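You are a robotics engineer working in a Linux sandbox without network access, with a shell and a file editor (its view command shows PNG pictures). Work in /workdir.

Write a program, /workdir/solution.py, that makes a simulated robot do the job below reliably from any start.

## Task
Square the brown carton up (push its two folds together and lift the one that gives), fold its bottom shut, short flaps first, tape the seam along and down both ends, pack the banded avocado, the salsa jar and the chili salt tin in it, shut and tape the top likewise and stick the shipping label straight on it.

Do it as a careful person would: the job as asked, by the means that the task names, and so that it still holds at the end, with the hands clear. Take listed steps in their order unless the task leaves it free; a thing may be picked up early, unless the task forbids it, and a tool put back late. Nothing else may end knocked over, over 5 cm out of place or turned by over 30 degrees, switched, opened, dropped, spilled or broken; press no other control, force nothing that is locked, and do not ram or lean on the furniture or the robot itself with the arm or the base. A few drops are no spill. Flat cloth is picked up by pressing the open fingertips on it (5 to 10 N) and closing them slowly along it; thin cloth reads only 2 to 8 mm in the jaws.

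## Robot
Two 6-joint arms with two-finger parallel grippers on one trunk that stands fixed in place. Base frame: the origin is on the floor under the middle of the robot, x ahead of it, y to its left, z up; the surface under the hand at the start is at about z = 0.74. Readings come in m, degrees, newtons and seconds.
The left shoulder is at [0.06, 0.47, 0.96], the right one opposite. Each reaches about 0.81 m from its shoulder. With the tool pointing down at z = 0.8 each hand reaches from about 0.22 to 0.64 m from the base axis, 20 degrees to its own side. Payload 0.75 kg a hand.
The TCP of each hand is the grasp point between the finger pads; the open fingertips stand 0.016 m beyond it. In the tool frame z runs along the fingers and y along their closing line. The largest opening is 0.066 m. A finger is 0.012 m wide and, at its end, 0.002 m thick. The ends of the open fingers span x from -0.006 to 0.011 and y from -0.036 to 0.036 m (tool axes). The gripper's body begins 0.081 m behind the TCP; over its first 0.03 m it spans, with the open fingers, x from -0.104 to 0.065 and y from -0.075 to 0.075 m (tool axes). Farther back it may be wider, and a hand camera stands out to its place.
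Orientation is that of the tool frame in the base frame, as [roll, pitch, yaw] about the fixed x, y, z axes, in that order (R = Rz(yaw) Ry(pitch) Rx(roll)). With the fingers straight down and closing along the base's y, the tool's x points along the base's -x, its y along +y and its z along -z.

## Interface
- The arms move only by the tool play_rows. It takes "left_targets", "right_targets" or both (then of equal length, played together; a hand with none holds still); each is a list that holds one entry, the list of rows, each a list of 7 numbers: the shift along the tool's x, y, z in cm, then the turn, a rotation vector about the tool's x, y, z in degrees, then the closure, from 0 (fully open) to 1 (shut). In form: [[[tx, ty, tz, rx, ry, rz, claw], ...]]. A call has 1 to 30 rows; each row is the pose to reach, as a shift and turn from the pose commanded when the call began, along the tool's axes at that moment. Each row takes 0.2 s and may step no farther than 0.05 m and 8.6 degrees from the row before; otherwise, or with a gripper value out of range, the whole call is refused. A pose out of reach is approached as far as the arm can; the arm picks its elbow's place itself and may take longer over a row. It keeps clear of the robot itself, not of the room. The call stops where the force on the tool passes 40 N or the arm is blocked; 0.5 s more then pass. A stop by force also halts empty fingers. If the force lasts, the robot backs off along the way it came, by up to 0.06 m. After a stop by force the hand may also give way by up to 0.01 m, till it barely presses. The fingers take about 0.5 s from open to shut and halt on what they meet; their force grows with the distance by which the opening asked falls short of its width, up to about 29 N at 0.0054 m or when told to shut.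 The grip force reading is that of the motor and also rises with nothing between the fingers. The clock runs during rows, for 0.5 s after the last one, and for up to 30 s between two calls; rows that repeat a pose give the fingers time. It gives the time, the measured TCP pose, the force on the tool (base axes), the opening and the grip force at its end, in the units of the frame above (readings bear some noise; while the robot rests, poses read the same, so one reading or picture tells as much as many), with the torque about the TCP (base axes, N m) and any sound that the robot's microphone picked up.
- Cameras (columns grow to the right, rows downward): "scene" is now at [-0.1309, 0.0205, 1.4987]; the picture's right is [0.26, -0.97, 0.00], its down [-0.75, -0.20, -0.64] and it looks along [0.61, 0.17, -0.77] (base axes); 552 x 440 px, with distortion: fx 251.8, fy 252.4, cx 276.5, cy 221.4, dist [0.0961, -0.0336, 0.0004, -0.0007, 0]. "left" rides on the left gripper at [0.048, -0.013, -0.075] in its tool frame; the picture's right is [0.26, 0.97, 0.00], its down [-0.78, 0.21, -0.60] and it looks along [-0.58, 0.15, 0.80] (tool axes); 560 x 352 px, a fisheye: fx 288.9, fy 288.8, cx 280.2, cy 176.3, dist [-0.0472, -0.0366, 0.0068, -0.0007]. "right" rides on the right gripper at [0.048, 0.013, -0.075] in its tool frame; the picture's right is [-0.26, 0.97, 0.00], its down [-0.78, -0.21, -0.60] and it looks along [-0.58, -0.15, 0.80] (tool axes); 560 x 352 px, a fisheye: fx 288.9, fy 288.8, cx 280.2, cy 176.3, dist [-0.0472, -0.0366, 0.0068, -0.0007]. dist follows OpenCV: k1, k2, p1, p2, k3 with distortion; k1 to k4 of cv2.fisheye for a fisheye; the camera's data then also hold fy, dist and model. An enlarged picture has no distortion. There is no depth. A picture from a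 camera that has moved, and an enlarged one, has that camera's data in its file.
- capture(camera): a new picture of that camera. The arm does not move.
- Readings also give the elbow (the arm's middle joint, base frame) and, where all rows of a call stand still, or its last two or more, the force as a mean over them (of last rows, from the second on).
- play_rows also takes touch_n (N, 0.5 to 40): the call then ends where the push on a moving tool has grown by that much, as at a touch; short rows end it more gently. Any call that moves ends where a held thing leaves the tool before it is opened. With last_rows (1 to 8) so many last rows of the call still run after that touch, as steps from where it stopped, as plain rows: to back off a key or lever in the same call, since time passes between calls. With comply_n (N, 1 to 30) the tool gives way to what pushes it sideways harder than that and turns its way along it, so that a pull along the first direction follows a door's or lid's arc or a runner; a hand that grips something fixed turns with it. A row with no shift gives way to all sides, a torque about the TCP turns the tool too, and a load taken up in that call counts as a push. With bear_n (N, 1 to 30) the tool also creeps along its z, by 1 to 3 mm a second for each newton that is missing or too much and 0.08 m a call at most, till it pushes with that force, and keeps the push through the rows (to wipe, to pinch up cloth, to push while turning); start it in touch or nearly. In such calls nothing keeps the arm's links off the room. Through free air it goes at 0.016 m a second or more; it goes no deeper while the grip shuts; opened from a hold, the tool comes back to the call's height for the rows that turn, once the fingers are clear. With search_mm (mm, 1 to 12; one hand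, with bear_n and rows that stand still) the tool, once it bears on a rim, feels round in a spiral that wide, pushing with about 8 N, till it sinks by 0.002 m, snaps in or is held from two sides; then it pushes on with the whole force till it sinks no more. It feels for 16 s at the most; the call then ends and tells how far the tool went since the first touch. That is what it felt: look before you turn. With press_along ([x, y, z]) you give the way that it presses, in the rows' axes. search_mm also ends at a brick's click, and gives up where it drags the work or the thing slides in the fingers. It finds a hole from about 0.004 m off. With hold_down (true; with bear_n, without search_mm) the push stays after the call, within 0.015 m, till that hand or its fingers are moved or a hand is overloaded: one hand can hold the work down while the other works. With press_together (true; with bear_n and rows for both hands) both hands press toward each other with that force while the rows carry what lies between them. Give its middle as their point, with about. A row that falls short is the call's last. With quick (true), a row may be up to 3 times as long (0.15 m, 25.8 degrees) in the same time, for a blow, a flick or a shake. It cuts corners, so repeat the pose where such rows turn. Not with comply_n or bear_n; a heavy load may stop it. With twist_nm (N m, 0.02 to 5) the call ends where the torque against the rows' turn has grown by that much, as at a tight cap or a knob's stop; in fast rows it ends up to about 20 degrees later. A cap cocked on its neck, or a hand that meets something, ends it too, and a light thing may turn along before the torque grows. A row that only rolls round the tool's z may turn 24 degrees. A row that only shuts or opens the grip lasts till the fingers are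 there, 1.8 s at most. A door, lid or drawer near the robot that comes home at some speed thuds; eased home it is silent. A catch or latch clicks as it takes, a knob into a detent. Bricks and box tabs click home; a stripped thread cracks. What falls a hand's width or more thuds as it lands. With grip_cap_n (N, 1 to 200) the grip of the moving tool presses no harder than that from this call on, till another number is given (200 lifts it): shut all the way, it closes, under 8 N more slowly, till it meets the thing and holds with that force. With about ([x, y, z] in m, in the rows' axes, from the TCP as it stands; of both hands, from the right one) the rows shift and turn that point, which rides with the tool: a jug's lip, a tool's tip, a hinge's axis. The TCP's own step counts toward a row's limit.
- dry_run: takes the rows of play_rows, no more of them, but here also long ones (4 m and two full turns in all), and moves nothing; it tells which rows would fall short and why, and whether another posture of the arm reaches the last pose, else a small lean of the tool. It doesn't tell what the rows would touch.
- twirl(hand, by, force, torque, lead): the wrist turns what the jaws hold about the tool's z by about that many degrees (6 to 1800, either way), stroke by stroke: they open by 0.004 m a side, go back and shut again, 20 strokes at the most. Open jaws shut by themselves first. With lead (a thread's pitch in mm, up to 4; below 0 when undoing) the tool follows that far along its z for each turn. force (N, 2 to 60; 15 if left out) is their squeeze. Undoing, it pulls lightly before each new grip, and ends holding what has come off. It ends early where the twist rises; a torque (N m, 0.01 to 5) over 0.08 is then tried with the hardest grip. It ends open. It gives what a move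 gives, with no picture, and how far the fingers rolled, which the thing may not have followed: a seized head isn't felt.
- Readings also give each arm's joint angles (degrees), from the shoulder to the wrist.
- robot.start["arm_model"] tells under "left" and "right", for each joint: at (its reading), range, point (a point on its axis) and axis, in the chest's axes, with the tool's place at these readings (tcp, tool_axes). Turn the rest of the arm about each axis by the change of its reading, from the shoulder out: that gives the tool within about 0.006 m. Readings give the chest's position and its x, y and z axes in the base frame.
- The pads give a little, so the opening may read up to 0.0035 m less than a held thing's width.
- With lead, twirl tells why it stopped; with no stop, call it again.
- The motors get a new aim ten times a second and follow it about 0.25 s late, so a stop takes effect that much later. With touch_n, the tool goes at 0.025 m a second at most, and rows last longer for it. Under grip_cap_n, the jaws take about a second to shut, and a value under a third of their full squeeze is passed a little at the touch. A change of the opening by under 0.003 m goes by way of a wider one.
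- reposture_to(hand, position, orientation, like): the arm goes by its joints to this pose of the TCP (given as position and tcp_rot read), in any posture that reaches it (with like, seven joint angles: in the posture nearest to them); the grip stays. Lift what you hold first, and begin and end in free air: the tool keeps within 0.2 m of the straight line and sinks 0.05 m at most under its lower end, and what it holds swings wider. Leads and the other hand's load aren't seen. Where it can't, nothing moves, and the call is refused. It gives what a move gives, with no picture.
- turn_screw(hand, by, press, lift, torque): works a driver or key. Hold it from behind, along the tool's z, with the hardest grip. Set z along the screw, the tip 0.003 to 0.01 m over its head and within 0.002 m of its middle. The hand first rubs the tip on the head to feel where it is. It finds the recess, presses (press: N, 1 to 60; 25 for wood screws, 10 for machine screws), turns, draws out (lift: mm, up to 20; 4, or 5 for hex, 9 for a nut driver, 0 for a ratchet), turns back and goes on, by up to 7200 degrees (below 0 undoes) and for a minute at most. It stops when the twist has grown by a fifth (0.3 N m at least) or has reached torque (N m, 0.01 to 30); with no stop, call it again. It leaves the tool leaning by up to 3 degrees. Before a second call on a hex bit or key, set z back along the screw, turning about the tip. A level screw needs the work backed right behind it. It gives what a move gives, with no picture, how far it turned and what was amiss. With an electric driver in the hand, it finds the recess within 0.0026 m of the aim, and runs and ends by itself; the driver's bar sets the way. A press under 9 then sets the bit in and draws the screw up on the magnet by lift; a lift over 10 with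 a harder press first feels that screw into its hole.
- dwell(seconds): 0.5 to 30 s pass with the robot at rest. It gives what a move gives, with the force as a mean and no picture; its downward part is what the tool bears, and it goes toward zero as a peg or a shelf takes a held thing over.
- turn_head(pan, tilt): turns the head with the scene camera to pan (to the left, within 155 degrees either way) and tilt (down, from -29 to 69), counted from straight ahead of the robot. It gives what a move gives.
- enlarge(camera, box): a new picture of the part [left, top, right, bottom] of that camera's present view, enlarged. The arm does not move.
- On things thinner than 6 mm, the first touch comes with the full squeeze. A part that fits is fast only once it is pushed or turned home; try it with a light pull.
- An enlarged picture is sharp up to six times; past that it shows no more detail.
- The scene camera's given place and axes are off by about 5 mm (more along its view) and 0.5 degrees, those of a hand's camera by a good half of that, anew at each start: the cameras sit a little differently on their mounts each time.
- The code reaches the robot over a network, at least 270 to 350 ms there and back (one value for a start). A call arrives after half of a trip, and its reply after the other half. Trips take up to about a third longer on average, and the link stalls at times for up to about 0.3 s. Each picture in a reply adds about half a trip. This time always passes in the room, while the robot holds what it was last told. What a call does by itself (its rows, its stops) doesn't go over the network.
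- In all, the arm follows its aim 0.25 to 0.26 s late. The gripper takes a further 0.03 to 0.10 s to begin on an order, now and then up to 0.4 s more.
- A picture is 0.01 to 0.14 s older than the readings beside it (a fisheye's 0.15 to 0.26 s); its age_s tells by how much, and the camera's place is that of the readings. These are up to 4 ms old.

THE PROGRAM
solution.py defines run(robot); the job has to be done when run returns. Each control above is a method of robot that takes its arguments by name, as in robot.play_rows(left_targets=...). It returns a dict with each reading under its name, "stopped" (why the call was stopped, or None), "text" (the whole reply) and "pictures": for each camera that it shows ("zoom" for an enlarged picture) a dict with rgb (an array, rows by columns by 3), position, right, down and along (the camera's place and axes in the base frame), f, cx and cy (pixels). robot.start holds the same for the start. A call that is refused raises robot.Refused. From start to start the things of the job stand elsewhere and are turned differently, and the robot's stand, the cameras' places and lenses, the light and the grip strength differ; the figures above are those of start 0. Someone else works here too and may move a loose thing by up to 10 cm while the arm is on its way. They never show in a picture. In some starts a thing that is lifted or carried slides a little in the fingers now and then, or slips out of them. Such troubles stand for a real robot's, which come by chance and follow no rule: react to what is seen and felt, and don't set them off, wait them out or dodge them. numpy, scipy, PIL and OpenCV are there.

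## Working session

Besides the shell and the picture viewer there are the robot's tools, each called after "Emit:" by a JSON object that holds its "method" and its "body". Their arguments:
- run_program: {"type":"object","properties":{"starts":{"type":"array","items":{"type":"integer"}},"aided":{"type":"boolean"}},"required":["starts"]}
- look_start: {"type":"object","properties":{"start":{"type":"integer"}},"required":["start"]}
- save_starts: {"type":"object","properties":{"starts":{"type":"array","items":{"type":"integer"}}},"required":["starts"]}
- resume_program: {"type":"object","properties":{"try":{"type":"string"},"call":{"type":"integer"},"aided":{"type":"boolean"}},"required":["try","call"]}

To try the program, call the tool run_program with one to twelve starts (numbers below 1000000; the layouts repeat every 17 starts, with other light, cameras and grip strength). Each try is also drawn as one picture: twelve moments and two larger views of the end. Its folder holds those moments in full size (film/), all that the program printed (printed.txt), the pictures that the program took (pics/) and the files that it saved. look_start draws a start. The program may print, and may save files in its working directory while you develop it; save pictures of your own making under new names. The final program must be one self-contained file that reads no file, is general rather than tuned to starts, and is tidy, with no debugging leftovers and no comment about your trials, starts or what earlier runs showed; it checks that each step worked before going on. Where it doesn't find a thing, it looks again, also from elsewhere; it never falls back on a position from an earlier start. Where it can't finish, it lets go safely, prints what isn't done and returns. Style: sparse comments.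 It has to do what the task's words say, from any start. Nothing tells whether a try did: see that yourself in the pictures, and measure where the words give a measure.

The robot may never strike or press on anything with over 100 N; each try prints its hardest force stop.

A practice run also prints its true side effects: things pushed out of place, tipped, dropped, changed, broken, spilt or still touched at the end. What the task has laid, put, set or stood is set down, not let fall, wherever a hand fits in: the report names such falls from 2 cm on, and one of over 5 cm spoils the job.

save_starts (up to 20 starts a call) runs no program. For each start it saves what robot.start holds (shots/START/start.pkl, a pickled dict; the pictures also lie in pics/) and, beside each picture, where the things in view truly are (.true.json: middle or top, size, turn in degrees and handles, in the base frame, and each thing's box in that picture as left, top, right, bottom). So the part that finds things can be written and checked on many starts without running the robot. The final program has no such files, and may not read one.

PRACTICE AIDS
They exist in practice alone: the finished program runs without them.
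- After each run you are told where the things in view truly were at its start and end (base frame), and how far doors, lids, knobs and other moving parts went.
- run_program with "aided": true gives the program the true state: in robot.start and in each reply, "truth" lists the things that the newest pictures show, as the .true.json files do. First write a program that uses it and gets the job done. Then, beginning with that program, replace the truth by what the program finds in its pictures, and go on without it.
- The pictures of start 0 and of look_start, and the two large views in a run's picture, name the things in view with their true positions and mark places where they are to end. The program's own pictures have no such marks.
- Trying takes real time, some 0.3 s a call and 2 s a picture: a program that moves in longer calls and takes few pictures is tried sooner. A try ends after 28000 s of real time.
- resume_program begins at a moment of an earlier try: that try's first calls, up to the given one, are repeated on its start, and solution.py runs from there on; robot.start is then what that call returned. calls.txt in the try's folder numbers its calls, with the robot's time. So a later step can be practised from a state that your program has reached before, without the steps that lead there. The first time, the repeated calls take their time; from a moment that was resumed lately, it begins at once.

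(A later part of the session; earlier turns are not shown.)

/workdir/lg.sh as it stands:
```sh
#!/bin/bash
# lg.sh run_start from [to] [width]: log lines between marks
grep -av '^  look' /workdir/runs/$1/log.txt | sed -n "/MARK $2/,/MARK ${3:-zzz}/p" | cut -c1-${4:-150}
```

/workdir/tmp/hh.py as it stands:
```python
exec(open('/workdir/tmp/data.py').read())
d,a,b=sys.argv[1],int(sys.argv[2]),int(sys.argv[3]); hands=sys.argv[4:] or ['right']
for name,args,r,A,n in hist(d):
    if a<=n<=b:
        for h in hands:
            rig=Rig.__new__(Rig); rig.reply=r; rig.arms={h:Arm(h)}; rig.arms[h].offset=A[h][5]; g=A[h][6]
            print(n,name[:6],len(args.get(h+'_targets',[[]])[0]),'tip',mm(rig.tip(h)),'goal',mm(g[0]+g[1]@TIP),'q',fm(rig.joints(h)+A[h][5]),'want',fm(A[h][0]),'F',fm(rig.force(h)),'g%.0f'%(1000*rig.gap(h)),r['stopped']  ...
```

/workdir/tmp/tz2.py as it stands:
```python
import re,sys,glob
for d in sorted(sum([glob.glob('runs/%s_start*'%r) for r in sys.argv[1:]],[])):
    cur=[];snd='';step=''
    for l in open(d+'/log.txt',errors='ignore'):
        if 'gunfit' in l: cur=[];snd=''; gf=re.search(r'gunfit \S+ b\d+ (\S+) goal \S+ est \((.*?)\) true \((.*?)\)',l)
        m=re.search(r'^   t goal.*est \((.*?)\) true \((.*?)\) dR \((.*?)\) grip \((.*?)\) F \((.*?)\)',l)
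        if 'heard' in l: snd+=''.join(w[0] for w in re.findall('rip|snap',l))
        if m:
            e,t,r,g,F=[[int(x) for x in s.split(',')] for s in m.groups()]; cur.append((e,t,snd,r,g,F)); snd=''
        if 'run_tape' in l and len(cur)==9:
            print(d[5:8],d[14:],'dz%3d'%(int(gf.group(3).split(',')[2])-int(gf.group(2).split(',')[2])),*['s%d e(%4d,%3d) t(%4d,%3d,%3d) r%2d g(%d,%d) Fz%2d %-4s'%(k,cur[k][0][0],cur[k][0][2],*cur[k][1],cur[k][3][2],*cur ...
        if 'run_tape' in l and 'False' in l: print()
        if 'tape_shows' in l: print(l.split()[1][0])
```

```bash
cd /workdir && ./lg.sh 084_start95 tape_top zzz 140 | cut -c1-140; python3 tmp/hh.py 084_start95 498 507 left | cut -c1-140; grep -a "  carton" runs/084_start95/log.txt | tail -12 | cut -c1-80; python3 tmp/tz2.py 084 | cut -c1-200 | grep "101\| F"
```

```text
MARK tape_top call 491 t 1164 22:31:24
  carton (386,-168,843) y-37.5 s-1.5 (90,90,90,90) 0.47  |  kt=90 w=89 rt=90 lt=90 ft=90 kb=90
   #501 stopped in row 1 (left hand): the force on the tool passed its limit at 51 N (the readings are from after the stop); the commanded p
   #502 stopped in row 7 (left hand): the force on the tool passed its limit at 40 N (the readings are from after the stop); the commanded p
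   #503 stopped in row 4 (left hand): the force on the tool passed its limit at 55 N (the readings are from after the stop); the commanded p
  pinch 0.0 l(470,-47,874)e(0,1,-1)F(-5,11,12) C(444,-138,792) y-39 t90 ft=90 lt=90 w=89 fb=90 rt=90 kt=90 lb=90
   #506 stopped in row 7 (left hand): the force on the tool passed its limit at 52 N (the readings are from after the stop); the commanded p
  seat 0.14 sw12->8.4 (-3,0,-2) yaw 2.4 ('(530,0,815)', 19.0, 0) gap 0.0
   #527 stopped in row 3 (left hand): the held thing left the tool; the commanded pose is now the measured one
  pinch 0.0 l(496,-8,828)e(1,-1,3)F(2,-4,-6) C(444,-138,792) y-39 t90 ft=90 fb=90 lt=90 w=89 lb=90 kt=90 kb=90
  seat 0.96 sw12->11.5 (-2,0,-0) yaw -75.0 ('(412,-70,949)', -81.0, 42) gap 0.0
  feel True r(400,-154,849)e(1,-3,-0)F(7,4,-2) C(444,-138,792) y-38 t90 ft=90 lt=90 kt=90 w=89 lb=90 fb=90 kb=90
  carton (406,-193,843) y-38.4 s-1.9 (90,90,90,90) 0.51  |  kt=90 w=89 rt=90 lt=90 ft=90 kb=90
MARK stick_label call 565 t 1326 22:35:13
ALL DONE
498 play_r 12 tip (350,659,1224) goal (352,658,1222) q (-0,-30,115,108,-67,20) want (-0,-30,115,108,-67,20) F (2,2,3) g0 
499 play_r 28 tip (451,-26,906) goal (456,-24,909) q (69,50,62,108,-68,21) want (69,50,62,108,-67,20) F (-5,14,2) g0 
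500 play_r 4 tip (458,-36,873) goal (456,-24,825) q (69,55,60,104,-66,28) want (69,59,61,105,-65,29) F (-10,19,32) g24 
501 play_r 1 tip (458,-37,874) goal (456,-24,825) q (69,55,60,104,-66,28) want (69,59,61,105,-65,29) F (-3,6,3) g24 stopped in row 1 (left h
502 play_r 10 tip (464,-45,874) goal (494,-11,815) q (68,56,59,102,-63,30) want (64,61,59,103,-61,28) F (-2,3,2) g24 stopped in row 7 (left 
503 play_r 4 tip (470,-47,875) goal (494,-12,821) q (68,55,64,96,-59,41) want (64,58,66,96,-58,39) F (-4,8,2) g10 stopped in row 4 (left han
504 play_r 5 tip (470,-47,874) goal (470,-47,875) q (68,55,64,97,-59,41) want (68,55,64,96,-59,41) F (-6,12,13) g0 
505 play_r 2 tip (470,-47,874) goal (470,-47,875) q (68,55,63,97,-60,41) want (68,55,64,96,-59,41) F (-5,11,12) g0 
506 play_r 30 tip (469,-43,874) goal (395,-30,950) q (68,53,69,90,-58,55) want (43,29,98,-73,-43,110) F (-4,7,1) g0 stopped in row 7 (left h
  carton (399,-175,843) y-33.2 s-1.2 (8,-4,1,0) 0.48  |  rt=60 w=89 lt=65 kb=90
  carton (400,-175,843) y-33.4 s1.3 (98,-3,98,2) 0.54 err(4,2) y+0.0 |  w=89 rt=
  carton (400,-176,843) y-33.5 s0.7 (98,-4,66,2) 0.51 err(4,1) y-0.1 |  w=89 rt=
  carton (400,-175,843) y-33.4 s0.3 (53,-3,98,1) 0.49 err(4,2) y+0.0 |  w=89 rt=
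  carton (394,-156,843) y-37.6 s-1.5 (86,50,86,-1) 0.57  |  w=89 rt=86 ft=51 lt=
  carton (396,-158,843) y-37.8 s-2.2 (87,-9,69,-1) 0.47  |  w=89 rt=86 ft=51 lt=
  carton (384,-167,843) y-37.2 s-2.6 (86,44,86,45) 0.55  |  kt=46 w=89 rt=87 ft=
  carton (381,-166,843) y-37.0 s-3.9 (86,43,86,-10) 0.46  |  kt=46 w=89 rt=87 ft
  carton (388,-169,843) y-37.7 s-1.4 (86,58,86,27) 0.40  |  kt=90 w=89 rt=90 lt=
  carton (387,-168,843) y-37.5 s-1.1 (90,90,90,90) 0.47  |  kt=90 w=89 rt=90 lt=
  carton (386,-168,843) y-37.5 s-1.5 (90,90,90,90) 0.47  |  kt=90 w=89 rt=90 lt=
  carton (406,-193,843) y-38.4 s-1.9 (90,90,90,90) 0.51  |  kt=90 w=89 rt=90 lt=
084 100 dz  1 s3 e( -12, 10) t( -18,  0, 10) r-2 g(-53,-19) Fz 7 rrr  s4 e( -72,  6) t( -62, -5, 10) r 3 g(-54,-18) Fz-2 rrr  s5 e(-122,-11) t(-122, -2,-15) r-1 g(-54,-17) Fz-2 rr   T T
084 100 dz -1 s3 e( -11, 11) t( -18,  1, 10) r-2 g(-54,-18) Fz 6 rrrr s4 e( -72,  6) t( -60, -7,  9) r 3 g(-53,-17) Fz 0 rr   s5 e(-123,-11) t(-122, -1,-15) r-1 g(-53,-18) Fz-1 rr   T T
084 101 dz -4 s3 e( -10, 13) t( -16, -9, 10) r-2 g(-58,-18) Fz10 rrr  s4 e( -75,  5) t( -60, -8, 10) r 5 g(-55,-14) Fz-1 rr   s5 e(-122,-12) t(-121, -6,-15) r 0 g(-55,-14) Fz-1 r    T F
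084 101 dz -4 s3 e( -10, 14) t( -16, -9, 10) r-2 g(-56,-17) Fz10 rrrr s4 e( -73,  7) t( -59, -8, 10) r 5 g(-54,-14) Fz-1 rrr  s5 e(-121,-13) t(-121, -7,-17) r-1 g(-53,-15) Fz-1 r    T T
084 101 dz -3 s3 e( -11, 12) t( -19, -9, 10) r-2 g(-58,-18) Fz 7 rrr  s4 e( -73,  5) t( -59,-11, 10) r 5 g(-56,-14) Fz-2 rrr  s5 e(-122,-11) t(-124, -9,-17) r-1 g(-56,-15) Fz-2 r    T T
084 102 dz -3 s3 e( -10, 14) t( -17, -3, 10) r-1 g(-56,-15) Fz10 rrr  s4 e( -74,  7) t( -64, -5, 10) r 4 g(-53,-13) Fz-2 rr   s5 e(-121,-12) t(-124, -5,-14) r 0 g(-51,-14) Fz 0 rr   T T
084 102 dz -3 s3 e( -11, 14) t( -16,  1, 10) r-1 g(-56,-15) Fz 7 rrr  s4 e( -74,  7) t( -63, -5, 10) r 4 g(-54,-13) Fz 0 rr   s5 e(-123,-10) t(-124,  1,-12) r 0 g(-51,-14) Fz 0 r    T T
084 91 dz  0 s3 e( -11,  9) t( -14, -6, 10) r-1 g(-56,-18) Fz 7 rrr  s4 e( -74,  5) t( -69, -9,  9) r 2 g(-56,-17) Fz-2 rrr  s5 e(-123,-13) t(-123, -6,-12) r 0 g(-56,-17) Fz-1 r    T T
084 91 dz  2 s3 e( -11,  9) t( -15, -4,  9) r-1 g(-55,-17) Fz 5 rrr  s4 e( -73,  7) t( -68, -9, 10) r 2 g(-54,-16) Fz 1 rrr  s5 e(-123,-11) t(-125, -7,-12) r-1 g(-54,-18) Fz-1 r    T T
084 92 dz  0 s3 e( -12, 10) t( -14,  0, 10) r-1 g(-55,-18) Fz 8 rrr  s4 e( -74,  6) t( -63, -8, 10) r 3 g(-55,-17) Fz-2 rr   s5 e(-122,-11) t(-121, -6,-11) r 0 g(-56,-18) Fz 0 rr   T T
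084 93 dz  0 s3 e( -11, 11) t( -17, -7, 11) r-2 g(-52,-17) Fz 7 rrr  s4 e( -74,  5) t( -65, -4,  9) r 3 g(-52,-16) Fz-2 rrr  s5 e(-121,-12) t(-123,  0,-15) r-1 g(-51,-17) Fz 0 rr   T T
084 93 dz  0 s3 e( -10, 10) t( -14, -7,  9) r-1 g(-55,-17) Fz 7 rrr  s4 e( -73,  5) t( -65, -6,  9) r 3 g(-53,-16) Fz 1 rr   s5 e(-124,-10) t(-125,  1,-11) r 0 g(-53,-17) Fz 0 rr   T T
084 94 dz  4 s3 e( -13,  7) t( -14, -8, 10) r 0 g(-51,-17) Fz 6 rrr  s4 e( -72,  5) t( -69, -7, 11) r 1 g(-50,-20) Fz-2 rrr  s5 e(-122,-11) t(-123, -5, -7) r 0 g(-51,-22) Fz 0 r    T T
084 94 dz  2 s3 e( -13,  8) t( -14, -4, 10) r 0 g(-53,-17) Fz 4 rrrr s4 e( -71,  5) t( -69, -4, 10) r 1 g(-52,-20) Fz-2 rrr  s5 e(-122,-13) t(-123, -1, -8) r 0 g(-52,-22) Fz-1 r    T T
084 95 dz -2 s3 e( -10, 12) t( -12, -1, 10) r-1 g(-54,-18) Fz 9 rrr  s4 e( -73,  5) t( -62, -2,  9) r 3 g(-53,-19) Fz-2 rr   s5 e(-123,-12) t(-120, -1, -8) r 1 g(-52,-19) Fz 0 r    T T
084 95 dz -3 s3 e(  -9, 14) t( -14, -6, 11) r-2 g(-57,-18) Fz 9 rrr  s4 e( -75,  6) t( -60, -9, 10) r 4 g(-56,-19) Fz-2 rr   s5 e(-121,-11) t(-116,  1, -8) r 1 g(-56,-19) Fz-1 rr   T T
084 96 dz -4 s3 e( -10, 17) t(  -8,  1, 10) r 0 g(-56,-20) Fz 8 rrr  s4 e( -76, 12) t( -64,  3, 10) r 2 g(-56,-18) Fz-4 rr   s5 e(-123, -8) t(-117,  7,-10) r 0 g(-55,-17) Fz-1 rr   T T
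084 96 dz -4 s3 e( -10, 16) t( -10,  0, 10) r 0 g(-54,-19) Fz 8 rrrr s4 e( -72, 10) t( -59,  2, 10) r 3 g(-54,-19) Fz 1 rr   s5 e(-123,-11) t(-115,  5,-11) r 1 g(-54,-16) Fz-1 rr   T T
084 97 dz  1 s3 e( -10, 10) t( -15, -9,  9) r 0 g(-55,-13) Fz 7 rrr  s4 e( -74,  6) t( -64, -7, 10) r 5 g(-53,-12) Fz-2 rrr  s5 e(-121, -9) t(-124, -6,-14) r 0 g(-53,-13) Fz 0 rr   T T
084 98 dz  0 s3 e( -12, 12) t( -10,  3, 10) r-1 g(-56,-21) Fz 7 rrrr s4 e( -72,  8) t( -60, -2, 10) r 3 g(-58,-19) Fz-2 rr   s5 e(-122,-11) t(-118,  3,-12) r 0 g(-58,-18) Fz 0 rr   T T
084 98 dz -1 s3 e( -11, 12) t(  -9,  1, 10) r-1 g(-54,-21) Fz 6 rrr  s4 e( -69,  8) t( -58, -2, 10) r 2 g(-55,-19) Fz 1 rrr  s5 e(-123,-11) t(-118,  2,-13) r 0 g(-56,-16) Fz-1 rr   T T
084 99 dz  3 s3 e( -11,  9) t( -15, -1, 10) r 0 g(-53,-13) Fz 4 rrr  s4 e( -74,  9) t( -79, -6, 10) r 0 g(-51,-14) Fz-3 rrr  s5 e(-121, -6) t(-127, -5, -8) r-1 g(-50,-17) Fz 0 r    T T
```

```bash
cd /workdir; wc -l src/*; cat src/10_core.py src/50_scene.py
```

```text
   510 src/10_core.py
    59 src/20_camera.py
   101 src/30_calib.py
   119 src/40_sight.py
   140 src/45_carton.py
   135 src/50_scene.py
   244 src/55_square.py
   148 src/60_flaps.py
   227 src/65_tape.py
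   121 src/70_flip.py
   164 src/75_goods.py
    91 src/80_label.py
    42 src/90_job.py
    78 src/dev.py
  2179 total
import copy
from collections import namedtuple
from itertools import accumulate

import cv2
import numpy as np
from scipy.optimize import least_squares
from scipy.spatial.transform import Rotation

X, Y, Z = np.eye(3)
HANDS = ('left', 'right')
TABLE, CEILING = 0.74, 0.84
TIP = np.array([0.0038, 0, 0.0163])
JAWS = 0.066


class Failed(Exception):
    pass


class Slipped(Failed):
    def __init__(self, hand, place):
        super().__init__(f'what the {hand} hand carried slipped out')
        self.hand, self.place = hand, place


# ---------------------------------------------------------------- geometry

def vec(*v):
    return np.array(v, float)


def norm(v):
    return float(np.linalg.norm(v))


def unit(v):
    return np.asarray(v, float) / norm(v)


def turn(rotvec):
    return Rotation.from_rotvec(rotvec, degrees=True).as_matrix()


def rotvec(R):
    return Rotation.from_matrix(R).as_rotvec(degrees=True)


def rz(angle):
    return turn(Z * angle)


def cos(angle):
    return np.cos(np.radians(angle))


def sin(angle):
    return np.sin(np.radians(angle))


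def heading(v):
    return float(np.degrees(np.arctan2(v[1], v[0])))


def wrap(angle, period=360):
    return (angle + period / 2) % period - period / 2


def soft(error, scale):
    """Residuals that count less and less beyond scale."""
    return error / (1 + (error / scale) ** 2) ** 0.25


def tool(azimuth, tilt, roll=0):
    """Fingers lean by tilt from straight down toward azimuth; at roll 0 they close level."""
    return rz(azimuth) @ turn(-Y * tilt) @ np.diag([-1., 1, -1]) @ rz(roll)


def at_tip(point, R, gap=None, push=None):
    return np.asarray(point, float) - R @ TIP, R, gap, push


# ---------------------------------------------------------------- arms

SHOULDER = {'left': vec(0.06, 0.47, 0.96), 'right': vec(0.06, -0.47, 0.96)}
SENSE = {'left': vec(-1, 1, 1, -1, 1, -1), 'right': np.ones(6)}
LOW, HIGH = vec(-175, -104, 2, -175, -105, -175), vec(175, 70, 178, 175, 126, 175)
STIFFNESS, FRICTION = vec(75, 260, 260, 55, 110, 20), vec(0.05, 0.7, 0.5, 0.2, 0.2, 0.15)
UPPER_ARM, FOREARM, HAND = vec(0.05955, 0, 0.3), 0.3, 0.1996
FLANGE = turn(Y * 90)
ASIDE, PARKED = vec(0, -30, 115), vec(0, -30, 115, 0, 85, 0)


def forward(hand, q):
    """TCP, tool axes and Jacobian at the joint angles q."""
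    q = q * SENSE[hand]
    waist = rz(q[0])
    fore = waist @ turn(Y * (q[1] + q[2] - 90))
    rolled = fore @ turn(X * q[3])
    bent = rolled @ turn(Y * q[4])
    base = SHOULDER[hand]
    elbow = base + waist @ turn(Y * q[1]) @ UPPER_ARM
    wrist = elbow + fore[:, 0] * FOREARM
    p = wrist + bent[:, 0] * HAND
    axes = np.array([Z, waist[:, 1], waist[:, 1], fore[:, 0], rolled[:, 1], bent[:, 0]])
    arms = p - np.array([base, base, elbow, wrist, wrist, wrist])
    return p, bent @ turn(X * q[5]) @ FLANGE, np.c_[np.cross(axes, arms), axes].T * SENSE[hand]


def inverse(hand, p, R, near=None):
    """Joint angles for a pose (the wrist posture nearest to near), or None beyond reach."""
    d = p - R[:, 2] * HAND - SHOULDER[hand]
    upper, span = norm(UPPER_ARM), norm(d)
    if not 0.05 < span < upper + FOREARM:
        return None
    crank = np.degrees(np.arctan2(UPPER_ARM[0], UPPER_ARM[2]))
    inner = np.degrees(np.arccos((upper ** 2 + FOREARM ** 2 - span ** 2) / (2 * upper * FOREARM)))
    lift = np.degrees(np.arctan2(np.hypot(d[0], d[1]), d[2])
                      - np.arccos((upper ** 2 + span ** 2 - FOREARM ** 2) / (2 * upper * span)))
    arm = [heading(d), lift - crank, 180 - inner + crank]
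    M = (rz(arm[0]) @ turn(Y * (arm[1] + arm[2] - 90))).T @ R @ FLANGE.T
    a, b, c = np.degrees([np.arctan2(M[1, 0], -M[2, 0]), np.arccos(np.clip(M[0, 0], -1, 1)),
                          np.arctan2(M[0, 1], M[0, 2])])
    q = vec(*arm, a, b, c) * SENSE[hand]
    return q if near is None else min(q, flipped(q), key=lambda q: np.abs(q - near).sum())


def flipped(q):
    return vec(*q[:3], wrap(q[3] + 180), -q[4], wrap(q[5] + 180))


def in_range(q, margin=0):
    return q is not None and (q > LOW + margin).all() and (q < HIGH - margin).all()


def between(a, b, t):
    return a[0] + t * (b[0] - a[0]), a[1] @ turn(t * rotvec(a[1].T @ b[1]))


def joint_way(hand, a, b):
    """Poses on the straight way between the joint angles a and b."""
    fine = [forward(hand, a + t * (b - a))[:2] for t in np.linspace(0, 1, 21)]
    rows = max(max(norm(q - p) / 0.034, norm(rotvec(R.T @ S)) / 6.5) for (p, R), (q, S) in zip(fine, fine[1:]))
    return [forward(hand, a + t * (b - a))[:2] for t in np.linspace(0, 1, int(20 * rows) + 2)[1:]]


def posture(hand, way, now=None):
    """The first joint angles with which the arm follows way best, and its least margin (degrees) on it."""
    poses = way[:1]
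    for a, b in zip(way, way[1:]):
        n = int(max(norm(b[0] - a[0]) / 0.04, norm(rotvec(a[1].T @ b[1])) / 10)) + 1
        poses += [between(a, b, k / n) for k in range(1, n + 1)]
    plain = [inverse(hand, *pose[:2]) for pose in poses]
    if any(q is None for q in plain):
        return None, -180
    options = []
    for first in (plain[0], flipped(plain[0])):
        qs = [first]
        for q in plain[1:]:
            qs.append(min(q, flipped(q), key=lambda q: np.abs(q - qs[-1]).sum()))
        qs = np.array(qs)
        jump = np.abs(np.diff(qs, axis=0)).max(initial=0)
        options.append((first, min((qs - LOW).min(), (HIGH - qs).min(), qs[:, 2].min() - 12, 60 - jump)))
    return max(options, key=lambda o: o[1] if now is None else min(o[1], 15) - np.abs(o[0] - now).max() / 100)


def lattice(*spans):
    """Points (m) that fill a box given by its three spans in mm."""
    ticks = [np.linspace(a, b, int(np.ceil(abs(b - a) / 16)) + 1) for a, b in spans]
    return np.stack(np.meshgrid(*ticks), -1).reshape(-1, 3) / 1000


HAND_BODY = np.vstack([lattice((-18, 18), (-76, 76), (-70, -100)), lattice((45, 65), (-23, 23), (-65, -85)),
                       lattice((-80, -55), (-21, 21), (-86, -86)), lattice((-110, -80), (-21, 21), (-92, -138)),
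                       lattice((-35, 35), (-35, 35), (-110, -190))])
FINGER = np.vstack([lattice(xs, ys, (z, z)) for xs, ys, z in (
    ((-1.5, 9.1), (0.7, 0.7), 16.3), ((-6.5, 11.4), (2, 7.5), 2), ((-11.6, 13.6), (3, 14), -12),
    ((-19, 20), (4, 18), -30), ((-26, 26), (5, 22), -48))])


def hand_points(p, R, gap=None):
    finger = FINGER + Y * (JAWS if gap is None else gap) / 2
    return p + np.vstack([HAND_BODY, finger, finger * vec(1, -1, 1)]) @ R.T


def stretch(hand, p, R):
    return norm(p - R[:, 2] * HAND - SHOULDER[hand])


def within_reach(hand, p, R, most=0.585):
    while stretch(hand, p, R) > most:
        p = p + unit((SHOULDER[hand] - p + R[:, 2] * HAND) * vec(1, 1, 0)) * 0.005
    return p, R


def box_distance(excess):
    return np.linalg.norm(np.maximum(excess, 0), axis=-1) + np.minimum(excess.max(-1), 0)


class Block:
    """A box whose upright edges may be rounded."""

    def __init__(self, centre, axes, size, rounding=0):
        self.centre, self.axes, self.half, self.rounding = centre, axes, np.asarray(size) / 2, rounding
        self.top = centre[2] + np.abs(axes[2]) @ self.half

    def distance(self, points):
        d = np.abs((points - self.centre) @ self.axes) - self.half
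        return box_distance(np.stack([box_distance(d[..., :2] + self.rounding) - self.rounding, d[..., 2]], -1))


TABLE_TOP = Block(vec(0.5, 0, TABLE - 0.1), np.eye(3), (1, 2, 0.2))
TRUNK = Block(vec(-0.15, 0, 1), np.eye(3), (0.4, 0.4, 2))


def sag_torque(hand, q):
    """Joint torques of that part of the arm's weight which its motors leave uncompensated."""
    p, R, J = forward(hand, q)
    waist, wrist = rz(q[0] * SENSE[hand][0]), p - R[:, 2] * HAND
    elbow = SHOULDER[hand] + waist @ turn(Y * q[1]) @ UPPER_ARM
    pivots = np.array([SHOULDER[hand]] * 2 + [elbow] + [wrist] * 3)
    masses = ((0.46, 0.6 * elbow + 0.4 * SHOULDER[hand], 2), (0.42, 0.62 * wrist + 0.38 * elbow, 3),
              (0.48, wrist + R[:, 2] * 0.11, 6))
    return sum(9.81 * m * (np.cross(c - pivots, Z) * J[3:].T).sum(1) * (np.arange(6) < n) for m, c, n in masses)


class Arm:
    """Where an arm is wanted (goal, jaws, push) and what its soft joints have to be told for that."""

    def __init__(self, hand):
        self.hand, self.offset, self.drag, self.trim = hand, np.zeros(6), np.zeros(6), np.zeros(6)
        self.push, self.goal, self.command, self.jaws, self.q, self.aim = np.zeros(3), None, None, None, None, None
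        self.unload()

    def unload(self):
        self.load, self.lever, self.held, self.put_back = (0, np.zeros(3)), TIP, np.zeros((0, 3)), None

    def told(self, q, push):
        p, R, J = forward(self.hand, q)
        weight = Z * 9.81 * self.load[0]
        wrench = np.r_[push + weight, np.cross(R @ self.lever, push) + np.cross(R @ self.load[1], weight)]
        aim = q + np.degrees((J.T @ wrench + sag_torque(self.hand, q)) / STIFFNESS) + self.trim
        if self.aim is not None:
            self.drag = np.clip(self.drag + 12 * (aim - self.aim), -FRICTION, FRICTION)
        self.q, self.aim = q, aim
        return np.clip(aim + self.drag - self.offset, LOW + 1, HIGH - 1)


class Rig:
    """The two arms in true coordinates."""

    def __init__(self, robot):
        self.robot, self.reply, self.sounds = robot, robot.start, []
        self.tallest, self.side = TABLE_TOP, -0.68
        self.arms = {h: Arm(h) for h in HANDS}
        self.adopt(*HANDS)
        for h, arm in self.arms.items():
            arm.jaws = self.gap(h)

    def call(self, name, **args):
        reply = getattr(self.robot, name)(**args)
        if 'left_position' in reply:
            self.reply = reply
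        self.sounds += (reply.get('heard') or '').split(', ')
        return reply

    def reading(self, hand):
        R = Rotation.from_euler('xyz', self.reply[hand + '_tcp_rot'], degrees=True).as_matrix()
        return np.array(self.reply[hand + '_position']), R

    def joints(self, hand):
        coarse = np.delete(np.array(self.reply[hand + '_joint angles'], float), 2)
        p, R, J = forward(hand, coarse)
        seen_p, seen_R = self.reading(hand)
        error = np.r_[seen_p - p, np.radians(rotvec(seen_R @ R.T)) * 0.05]
        J = J * vec(1, 1, 1, 0.05, 0.05, 0.05)[:, None]
        return coarse + np.degrees(np.linalg.solve(J.T @ J + 1e-2 * np.eye(6), J.T @ error))

    def pose(self, hand):
        return forward(hand, self.joints(hand) + self.arms[hand].offset)[:2]

    def tip(self, hand):
        p, R = self.pose(hand)
        return p + R @ TIP

    def goal(self, hand):
        return self.arms[hand].goal

    def force(self, hand):
        return np.array(self.reply[hand + '_contact_force'])

    def gap(self, hand):
        return self.reply[hand + '_finger_gap']

    def holds(self, hand, width, tolerance=0.009):
        return abs(self.gap(hand) - width) < tolerance

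    def adopt(self, *hands):
        """After a stop the robot holds the measured poses as its commands."""
        for hand, arm in ((h, self.arms[h]) for h in hands):
            arm.command, arm.goal, arm.push = self.reading(hand), self.pose(hand), np.zeros(3)
            arm.q, arm.aim, arm.drag = self.joints(hand) + arm.offset, None, np.zeros(6)

    def halt(self, hand):
        """Makes the measured pose the command, where the robot has not done so itself."""
        self.adopt(hand)
        self.call('reposture_to', hand=hand, position=self.reply[hand + '_position'],
                  orientation=self.reply[hand + '_tcp_rot'], like=self.reply[hand + '_joint angles'])

    def reposture(self, hand, p, R, like=None):
        arm, q = self.arms[hand], inverse(hand, p, R, like)
        if not in_range(q):
            raise Failed(f'the {hand} hand cannot reach {np.round(p, 2)}')
        before, arm.trim, arm.push = (arm.command, arm.goal, arm.q), np.zeros(6), np.zeros(3)
        q = arm.told(q, arm.push)
        arm.command, arm.goal = forward(hand, q)[:2], (np.array(p, float), R)
        angles = Rotation.from_matrix(arm.command[1]).as_euler('xyz', degrees=True)
        try:
            trouble = self.call('reposture_to', hand=hand, position=arm.command[0].tolist(), orientation=angles.tolist(),
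                                like=np.insert(q, 2, 0).tolist())['stopped']
        except self.robot.Refused as refusal:
            arm.command, arm.goal, arm.q = before
            raise Failed(f'the {hand} arm found no way ({refusal})')
        if trouble:
            self.adopt(*HANDS)
        self.check_loads()
        if trouble:
            raise Failed(f'the {hand} arm was stopped on its way')

    def check_loads(self):
        for hand, arm in self.arms.items():
            if arm.load[0] and (self.gap(hand) < 0.01 or 'left the tool' in (self.reply['stopped'] or '')):
                p, R = self.pose(hand)
                place = p + R @ arm.load[1]
                arm.unload()
                raise Slipped(hand, place)

    def body(self, hand, way):
        """Points of the hand and of what it holds, in all the poses of way."""
        return np.vstack([np.vstack([hand_points(*pose[:3]), pose[0] + self.arms[hand].held @ pose[1].T]) for pose in way])

    def raised(self, hand, p, R):
        """The pose lifted over everything on the table; far from the carton less, if that is hard on the wrist."""
        points = self.body(hand, [(p, R)])
        high, low = (within_reach(hand, p + Z * max(0, top - points[:, 2].min()), R, 0.596)
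                     for top in (max(CEILING + 0.015, self.tallest.top + 0.027), CEILING + 0.015))
        points[:, 2] = self.tallest.centre[2]
        return low if self.tallest.distance(points).min() > 0.05 and posture(hand, [high, (p, R)])[1] < 0 else high

    def room(self, hand, way):
        """Margins of the hand to the things on the table, the wall, the carton and the trunk, and of the wrist to the waist's axis."""
        points = self.body(hand, way)
        wrist = min(norm((p - R[:, 2] * HAND - SHOULDER[hand])[:2]) for p, R in way)
        return vec(points[:, 2].min() - CEILING, points[:, 1].min() - self.side,
                   self.tallest.distance(points).min() - 0.02, TRUNK.distance(points).min(), 3 * (wrist - 0.06))

    def route(self, hand, q):
        """Stops on the way to the joint angles q that leave the hand room; the wrist flips aside."""
        now, best = self.arms[hand].q, (-1, None)
        least = np.minimum(0, self.room(hand, [forward(hand, end)[:2] for end in (now, q)]) - 0.002)
        leaves, arrivals = ([[]] + [[end + by] for by in (vec(40, 0, 0, 0, 0, 0), vec(0, -25, 0, 0, 0, 0))] for end in (now, q))
        asides = [[]] * int(now[4] * q[4] > 0) \
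            + [[np.r_[ASIDE + X * waist, wrist] for wrist in (now[3:], q[3:])] for waist in (0, 20, 40)]
        for stops in sorted((leave + aside + arrive + [q] for aside in asides for leave in leaves for arrive in arrivals),
                            key=len):
            room = min(self.room(hand, [pose for a, b in zip([now] + stops, stops) for pose in joint_way(hand, a, b)]) - least)
            if room > best[0] + 0.003:
                best = room, stops
            if room > 0:
                break
        return best[1]

    def swing(self, hand, q):
        arm, stops = self.arms[hand], self.route(hand, q)
        arm.trim = np.zeros(6)
        for stop in stops:
            if arm.q[4] * stop[4] < 0:
                straight = arm.q + (stop - arm.q) * arm.q[4] / (arm.q[4] - stop[4])
                before, after = (np.r_[straight[:4], 15 * np.sign(a[4]), straight[5]] for a in (arm.q, stop))
                self.follow(hand, before)
                self.reposture(hand, *forward(hand, after)[:2], after)
            self.follow(hand, stop)

    def follow(self, hand, q):
        arm = self.arms[hand]
        self.play({hand: [(*pose, arm.jaws, np.zeros(3)) for pose in joint_way(hand, arm.q, q)]})
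        if np.abs(self.joints(hand) + arm.offset - q).max() > 6 or norm(self.lag(hand)) > 0.014:
            self.reposture(hand, *forward(hand, q)[:2], q)

    def rise(self, hand):
        p, R = self.raised(hand, *self.goal(hand))
        if norm(p - self.goal(hand)[0]) > 0.001 or self.arms[hand].push.any():
            self.move(**{hand: (p, R)})

    def enter(self, hand, way):
        """Goes over everything to the first pose of way, in the posture that suits the rest of it."""
        q, margin = posture(hand, [self.raised(hand, *way[0][:2])] + way, self.arms[hand].q)
        if margin < 0:
            raise Failed(f'the {hand} hand cannot work at {np.round(way[0][0], 2)}')
        self.rise(hand)
        self.swing(hand, q)
        self.move(**{hand: way[0]})

    def park(self, *hands):
        for hand in hands:
            if np.abs(self.arms[hand].q - PARKED).max() > 1:
                self.rise(hand)
                self.swing(hand, PARKED)

    def commands(self, rows):
        """What the arms are told for rows, split up where a step would be too long."""
        told = {h: [] for h in rows}
        for row in zip(*rows.values()):
            before = {h: self.arms[h].command for h in rows}
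            for h, (p, R, jaws, push) in zip(rows, row):
                arm = self.arms[h]
                arm.goal, arm.jaws, arm.push = (p, R), jaws, push
                arm.command = forward(h, arm.told(inverse(h, *within_reach(h, p, R, 0.603), arm.q), push))[:2]
            n = 1 + int(max(max(norm(self.arms[h].command[0] - p) / 0.048, norm(rotvec(R.T @ self.arms[h].command[1])) / 8.3)
                            for h, (p, R) in before.items()))
            for h, arm in ((h, self.arms[h]) for h in rows):
                told[h] += [(*between(before[h], arm.command, k / n), arm.jaws) for k in range(1, n + 1)]
        return told

    def play(self, rows, **options):
        """Plays rows of (TCP, axes, jaw gap, push) per hand; tells whether all of them ran."""
        for h in rows:
            for p, R, *_ in rows[h]:
                if stretch(h, p, R) > 0.62:
                    raise Failed(f'the {h} hand cannot reach {np.round(p, 2)}')
        start = {h: self.arms[h].command for h in rows}
        ran = self.send(start, self.commands(rows), options)
        self.check_loads()
        return ran

    def send(self, start, told, options):
        for first in range(0, len(next(iter(told.values()))), 30):
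            args = {}
            for h in told:
                p0, R0 = told[h][first - 1][:2] if first else start[h]
                args[h + '_targets'] = [[[*(R0.T @ (p - p0) * 100).tolist(), *rotvec(R0.T @ R).tolist(),
                                          float(np.clip(1 - jaws / JAWS, 0, 1))]
                                         for p, R, jaws in told[h][first:first + 30]]]
            reply = self.call('play_rows', **args, **options)
            if reply['stopped'] or 'now the measured' in reply['text']:
                self.adopt(*(HANDS if reply['stopped'] else told))
                return False
            if 'out of reach' in reply['text']:
                for h in told:
                    self.halt(h)
                return False
        return True

    def move(self, step=0.025, swing=6, rows=1, **args):
        """Straight moves through waypoints (TCP, axes, gap, push) per hand; None keeps the first three."""
        ways = {h: args.pop(h) for h in HANDS if h in args}
        ways = {h: w if isinstance(w, list) else [w] for h, w in ways.items()}
        now = {h: (*self.goal(h), self.arms[h].jaws, self.arms[h].push) for h in ways}
        path = {h: [] for h in ways}
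        for k in range(max(map(len, ways.values()))):
            then, n = {}, rows
            for h, way in ways.items():
                given = (*(way[k] if k < len(way) else ()), None, None, None, None)
                then[h] = [old if new is None else new for old, new in zip((*now[h][:3], np.zeros(3)), given)]
                n = max(n, np.ceil(norm(then[h][0] - now[h][0]) / step), np.ceil(norm(then[h][3] - now[h][3]) / 5),
                        np.ceil(norm(rotvec(now[h][1].T @ then[h][1])) / swing))
            for h in ways:
                (p0, R0, g0, f0), (p1, R1, g1, f1) = now[h], then[h]
                for t in np.arange(1, n + 1) / n:
                    path[h].append((p0 + t * (p1 - p0), R0 @ turn(t * rotvec(R0.T @ R1)),
                                    g0 + t * (g1 - g0), f0 + t * (f1 - f0)))
            now = then
        return self.play(path, **args)

    def shift(self, hand, by, push=None, **options):
        return self.move(**{hand: (self.goal(hand)[0] + by, None, None, push)}, **options)

    def settle(self, *hands, tolerance=0.0015):
        """Trims the commands until hands that are in free air stand at their goals."""
        for _ in range(3):
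            off = [h for h in hands if norm(self.goal(h)[0] - self.pose(h)[0]) > tolerance]
            for h in off:
                arm = self.arms[h]
                arm.trim += 0.8 * (arm.q - self.joints(h) - arm.offset)
            if not off or not self.move(**{h: () for h in off}):
                break

    def lag(self, hand):
        return self.goal(hand)[0] - self.pose(hand)[0]

    def feel(self, hand, way, force, most, step=0.004):
        """Steps along way until the hand gets no farther, then rests there with that force."""
        push, forces = self.arms[hand].push, []
        for k in range(int(most / step)):
            before = self.pose(hand)[0]
            free = self.shift(hand, way * step, push, step=0.004)
            forces.append(-self.force(hand) @ way)
            if not free or k and ((self.pose(hand)[0] - before) @ way < step / 4 or forces[-1] > max(forces[0], 4) + 13):
                self.shift(hand, -way * (self.lag(hand) @ way), push + way * force)
                return True
        return False

    def pinch(self, hand):
        self.move(**{hand: (None, None, 0)}, rows=5)
        self.move(**{hand: ()}, rows=2)
        return self.gap(hand)

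    def release(self, hand, gap=JAWS):
        self.arms[hand].unload()
        self.move(**{hand: (None, None, gap)}, rows=4)


# ---------------------------------------------------------------- what is where

WORK_X, WORK_YAW = 0.395, -32
PLATFORM = Block(vec(-0.11, 0, 0.415), np.eye(3), (0.6, 2, 0.83))
LEAFLET = Block(vec(0.78, -0.2, 0.83), turn(Y * 25), (0.2, 0.7, 0.34))


class Scene:
    def __init__(self, rig, eye):
        self.rig, self.eye, self.things, self.carton = rig, eye, known_things(), None
        self.wood = wood_tone(eye.look(vec(WORK_X, -0.17, TABLE), 0.5))
        self.work, self.gun_home, self.gun_higher = None, None, 0

    def floor(self, place):
        return TRAY_FLOOR if self.things['tray'].blocks()[0].distance(vec(*place[:2], TRAY_FLOOR)) < 0 else TABLE

    def look_for(self, name, near, reach):
        """Whether the thing shows within reach of near; only then is its known place changed."""
        thing = copy.copy(self.things[name])
        thing.search(self.eye.look(vec(*near[:2], thing.height), 0.85 * reach + thing.radius), self.wood, near, reach)
        if thing.score < 0.25:
            return False
        if name in GOODS:
            thing.height = self.floor(thing.place) + GRASPS[name].rest
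        thing.refine(self.eye.look(thing.place, thing.radius + 0.04), self.wood)
        if thing.score < (0.3 if name == 'tray' else 0.45):
            return False
        self.things[name] = thing
        return True

    def find(self, name, near=None, reach=0.12):
        """Looks again with the arms out of the way and over a wider field if the thing does not show."""
        near = self.things[name].place if near is None else near
        if not self.look_for(name, near, reach):
            self.rig.park(*(h for h in HANDS if not self.rig.arms[h].load[0]))
            if not (self.look_for(name, near, reach) or self.look_for(name, near, reach + 0.15)):
                raise Failed(f'the {name} was not found')
        return self.things[name]

    def table_end(self):
        """How far to the right the wood goes on; a wall may stand beyond."""
        points = lattice((300, 420), (-620, -880), (1000 * TABLE,) * 2).reshape(-1, 9, 3)
        view = self.eye.look(points.mean((0, 1)), 0.2)
        redness = np.sort(sample(tones(view.rgb)[..., 1], view.project(points), cv2.BORDER_CONSTANT), 1)[:, -3]
        return points[np.argmax(np.r_[redness[:-1] < self.wood[1] - 0.06, True]), 0, 1]

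    def survey(self):
        self.rig.side = self.table_end() + 0.01
        self.find('tray', vec(0.42, 0.15), 0.25)
        for name in GOODS:
            self.find(name, self.things['tray'].place, 0.15)
        self.find('label', vec(0.55, 0.1), 0.25)
        gun = self.find('tape gun', vec(0.45, -0.45), 0.22)
        self.gun_home = gun.place, gun.yaw
        self.find('flat carton', vec(0.43, -0.17), 0.22)

    def moved(self, name, by=0.005):
        before = self.things[name]
        self.look_for(name, before.place, 0.12)
        now = self.things[name]
        return norm(now.place - before.place) > by or abs(wrap(now.yaw - before.yaw, now.period)) > 7

    def lost(self, name, slip):
        """Takes the hands away after a slip; the thing is then expected under the place where it fell."""
        self.rig.release(slip.hand)
        self.rig.shift(slip.hand, Z * 0.03, step=0.012, grip_cap_n=200)
        self.rig.park(*HANDS)
        self.things[name].place = vec(*slip.place[:2], self.things[name].height)

    def expect(self, carton):
        self.carton, self.rig.tallest = carton, carton.block()
        return carton

    def fitted(self, carton, reach, skew, *guesses):
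        """The carton as it fits a new picture best, with its flaps as expected or as in one of the guesses."""
        view, fits = self.eye.look(carton.block().centre, 0.14 + 2 * reach), []
        for guess in ({}, *guesses):
            fits.append(copy.copy(carton))
            fits[-1].flaps = {**carton.flaps, **guess}
            fits[-1].fit(view, reach, skew)
        return max(fits, key=lambda fit: fit.score + 0.015 * (fit is fits[0]))

    def sees_carton(self, *guesses, reach=0.015, skew=2):
        """Looks over a wider field if the carton is not where it was expected."""
        best = self.fitted(self.carton, reach, skew, *guesses)
        poor = 0.385 if best.lowest(*FLAPS) > 85 else 0.42
        for reach in (0.035, 0.06, 0.08):
            if best.score < poor + 0.05:
                rough = self.fitted(self.carton, reach, 4, *guesses)
                rough.flaps = self.carton.flaps
                best = max(best, self.fitted(rough, 0.015, 3, *guesses), key=lambda fit: fit.score)
        if best.score > poor:
            self.carton.__dict__.update(best.__dict__)
            self.expect(self.carton)
        return best.score > poor

    def measure(self, *guesses, **field):
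        if not self.sees_carton(*guesses, **field):
            raise Failed('the carton was not found')
        return self.carton

    def obstacles(self, *but):
        things = [thing for name, thing in self.things.items() if name not in but and thing.place is not None]
        beyond = Block(vec(0.5, self.rig.side - 0.1, 1), np.eye(3), (2, 0.2, 2))
        blocks = [block for thing in things for block in thing.blocks()] + [PLATFORM, LEAFLET, beyond]
        return blocks + [self.carton.block()] if self.carton and 'carton' not in but else blocks


def clearance(points, blocks):
    return min(block.distance(points).min() for block in blocks)


def ease(hand, way):
    """How far (degrees or mm, whichever is less) the arm stays from its limits on way."""
    slack = 1000 * (0.6 - max(stretch(hand, *pose[:2]) for pose in way))
    return slack if slack < 0 else min(slack, posture(hand, way)[1])


def easiest(hand, ways, enough=6):
    """The first of ways that leaves the arm enough room, or else the one that leaves it most."""
    return max(ways, key=lambda way: min(enough, ease(hand, way)))


def work_room(scene, place, *but):
    """Distance from the carton, standing at place, to the nearest other thing."""
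    walls = lattice((-104, 104), (-74, 74), (20, 20)) @ rz(WORK_YAW).T + place + Z * TABLE
    return clearance(walls, scene.obstacles('carton', 'flat carton', *but))


def work_place(scene):
    """The place for the standing carton that suits both arms best and leaves room beside the tray and the feeder."""
    places = [vec(WORK_X - 0.4 * aside, -0.17 - aside, 0) for aside in np.arange(0, 0.051, 0.005)]
    return max(places, key=lambda place: min(0.019, work_room(scene, place, 'tape gun')))
```

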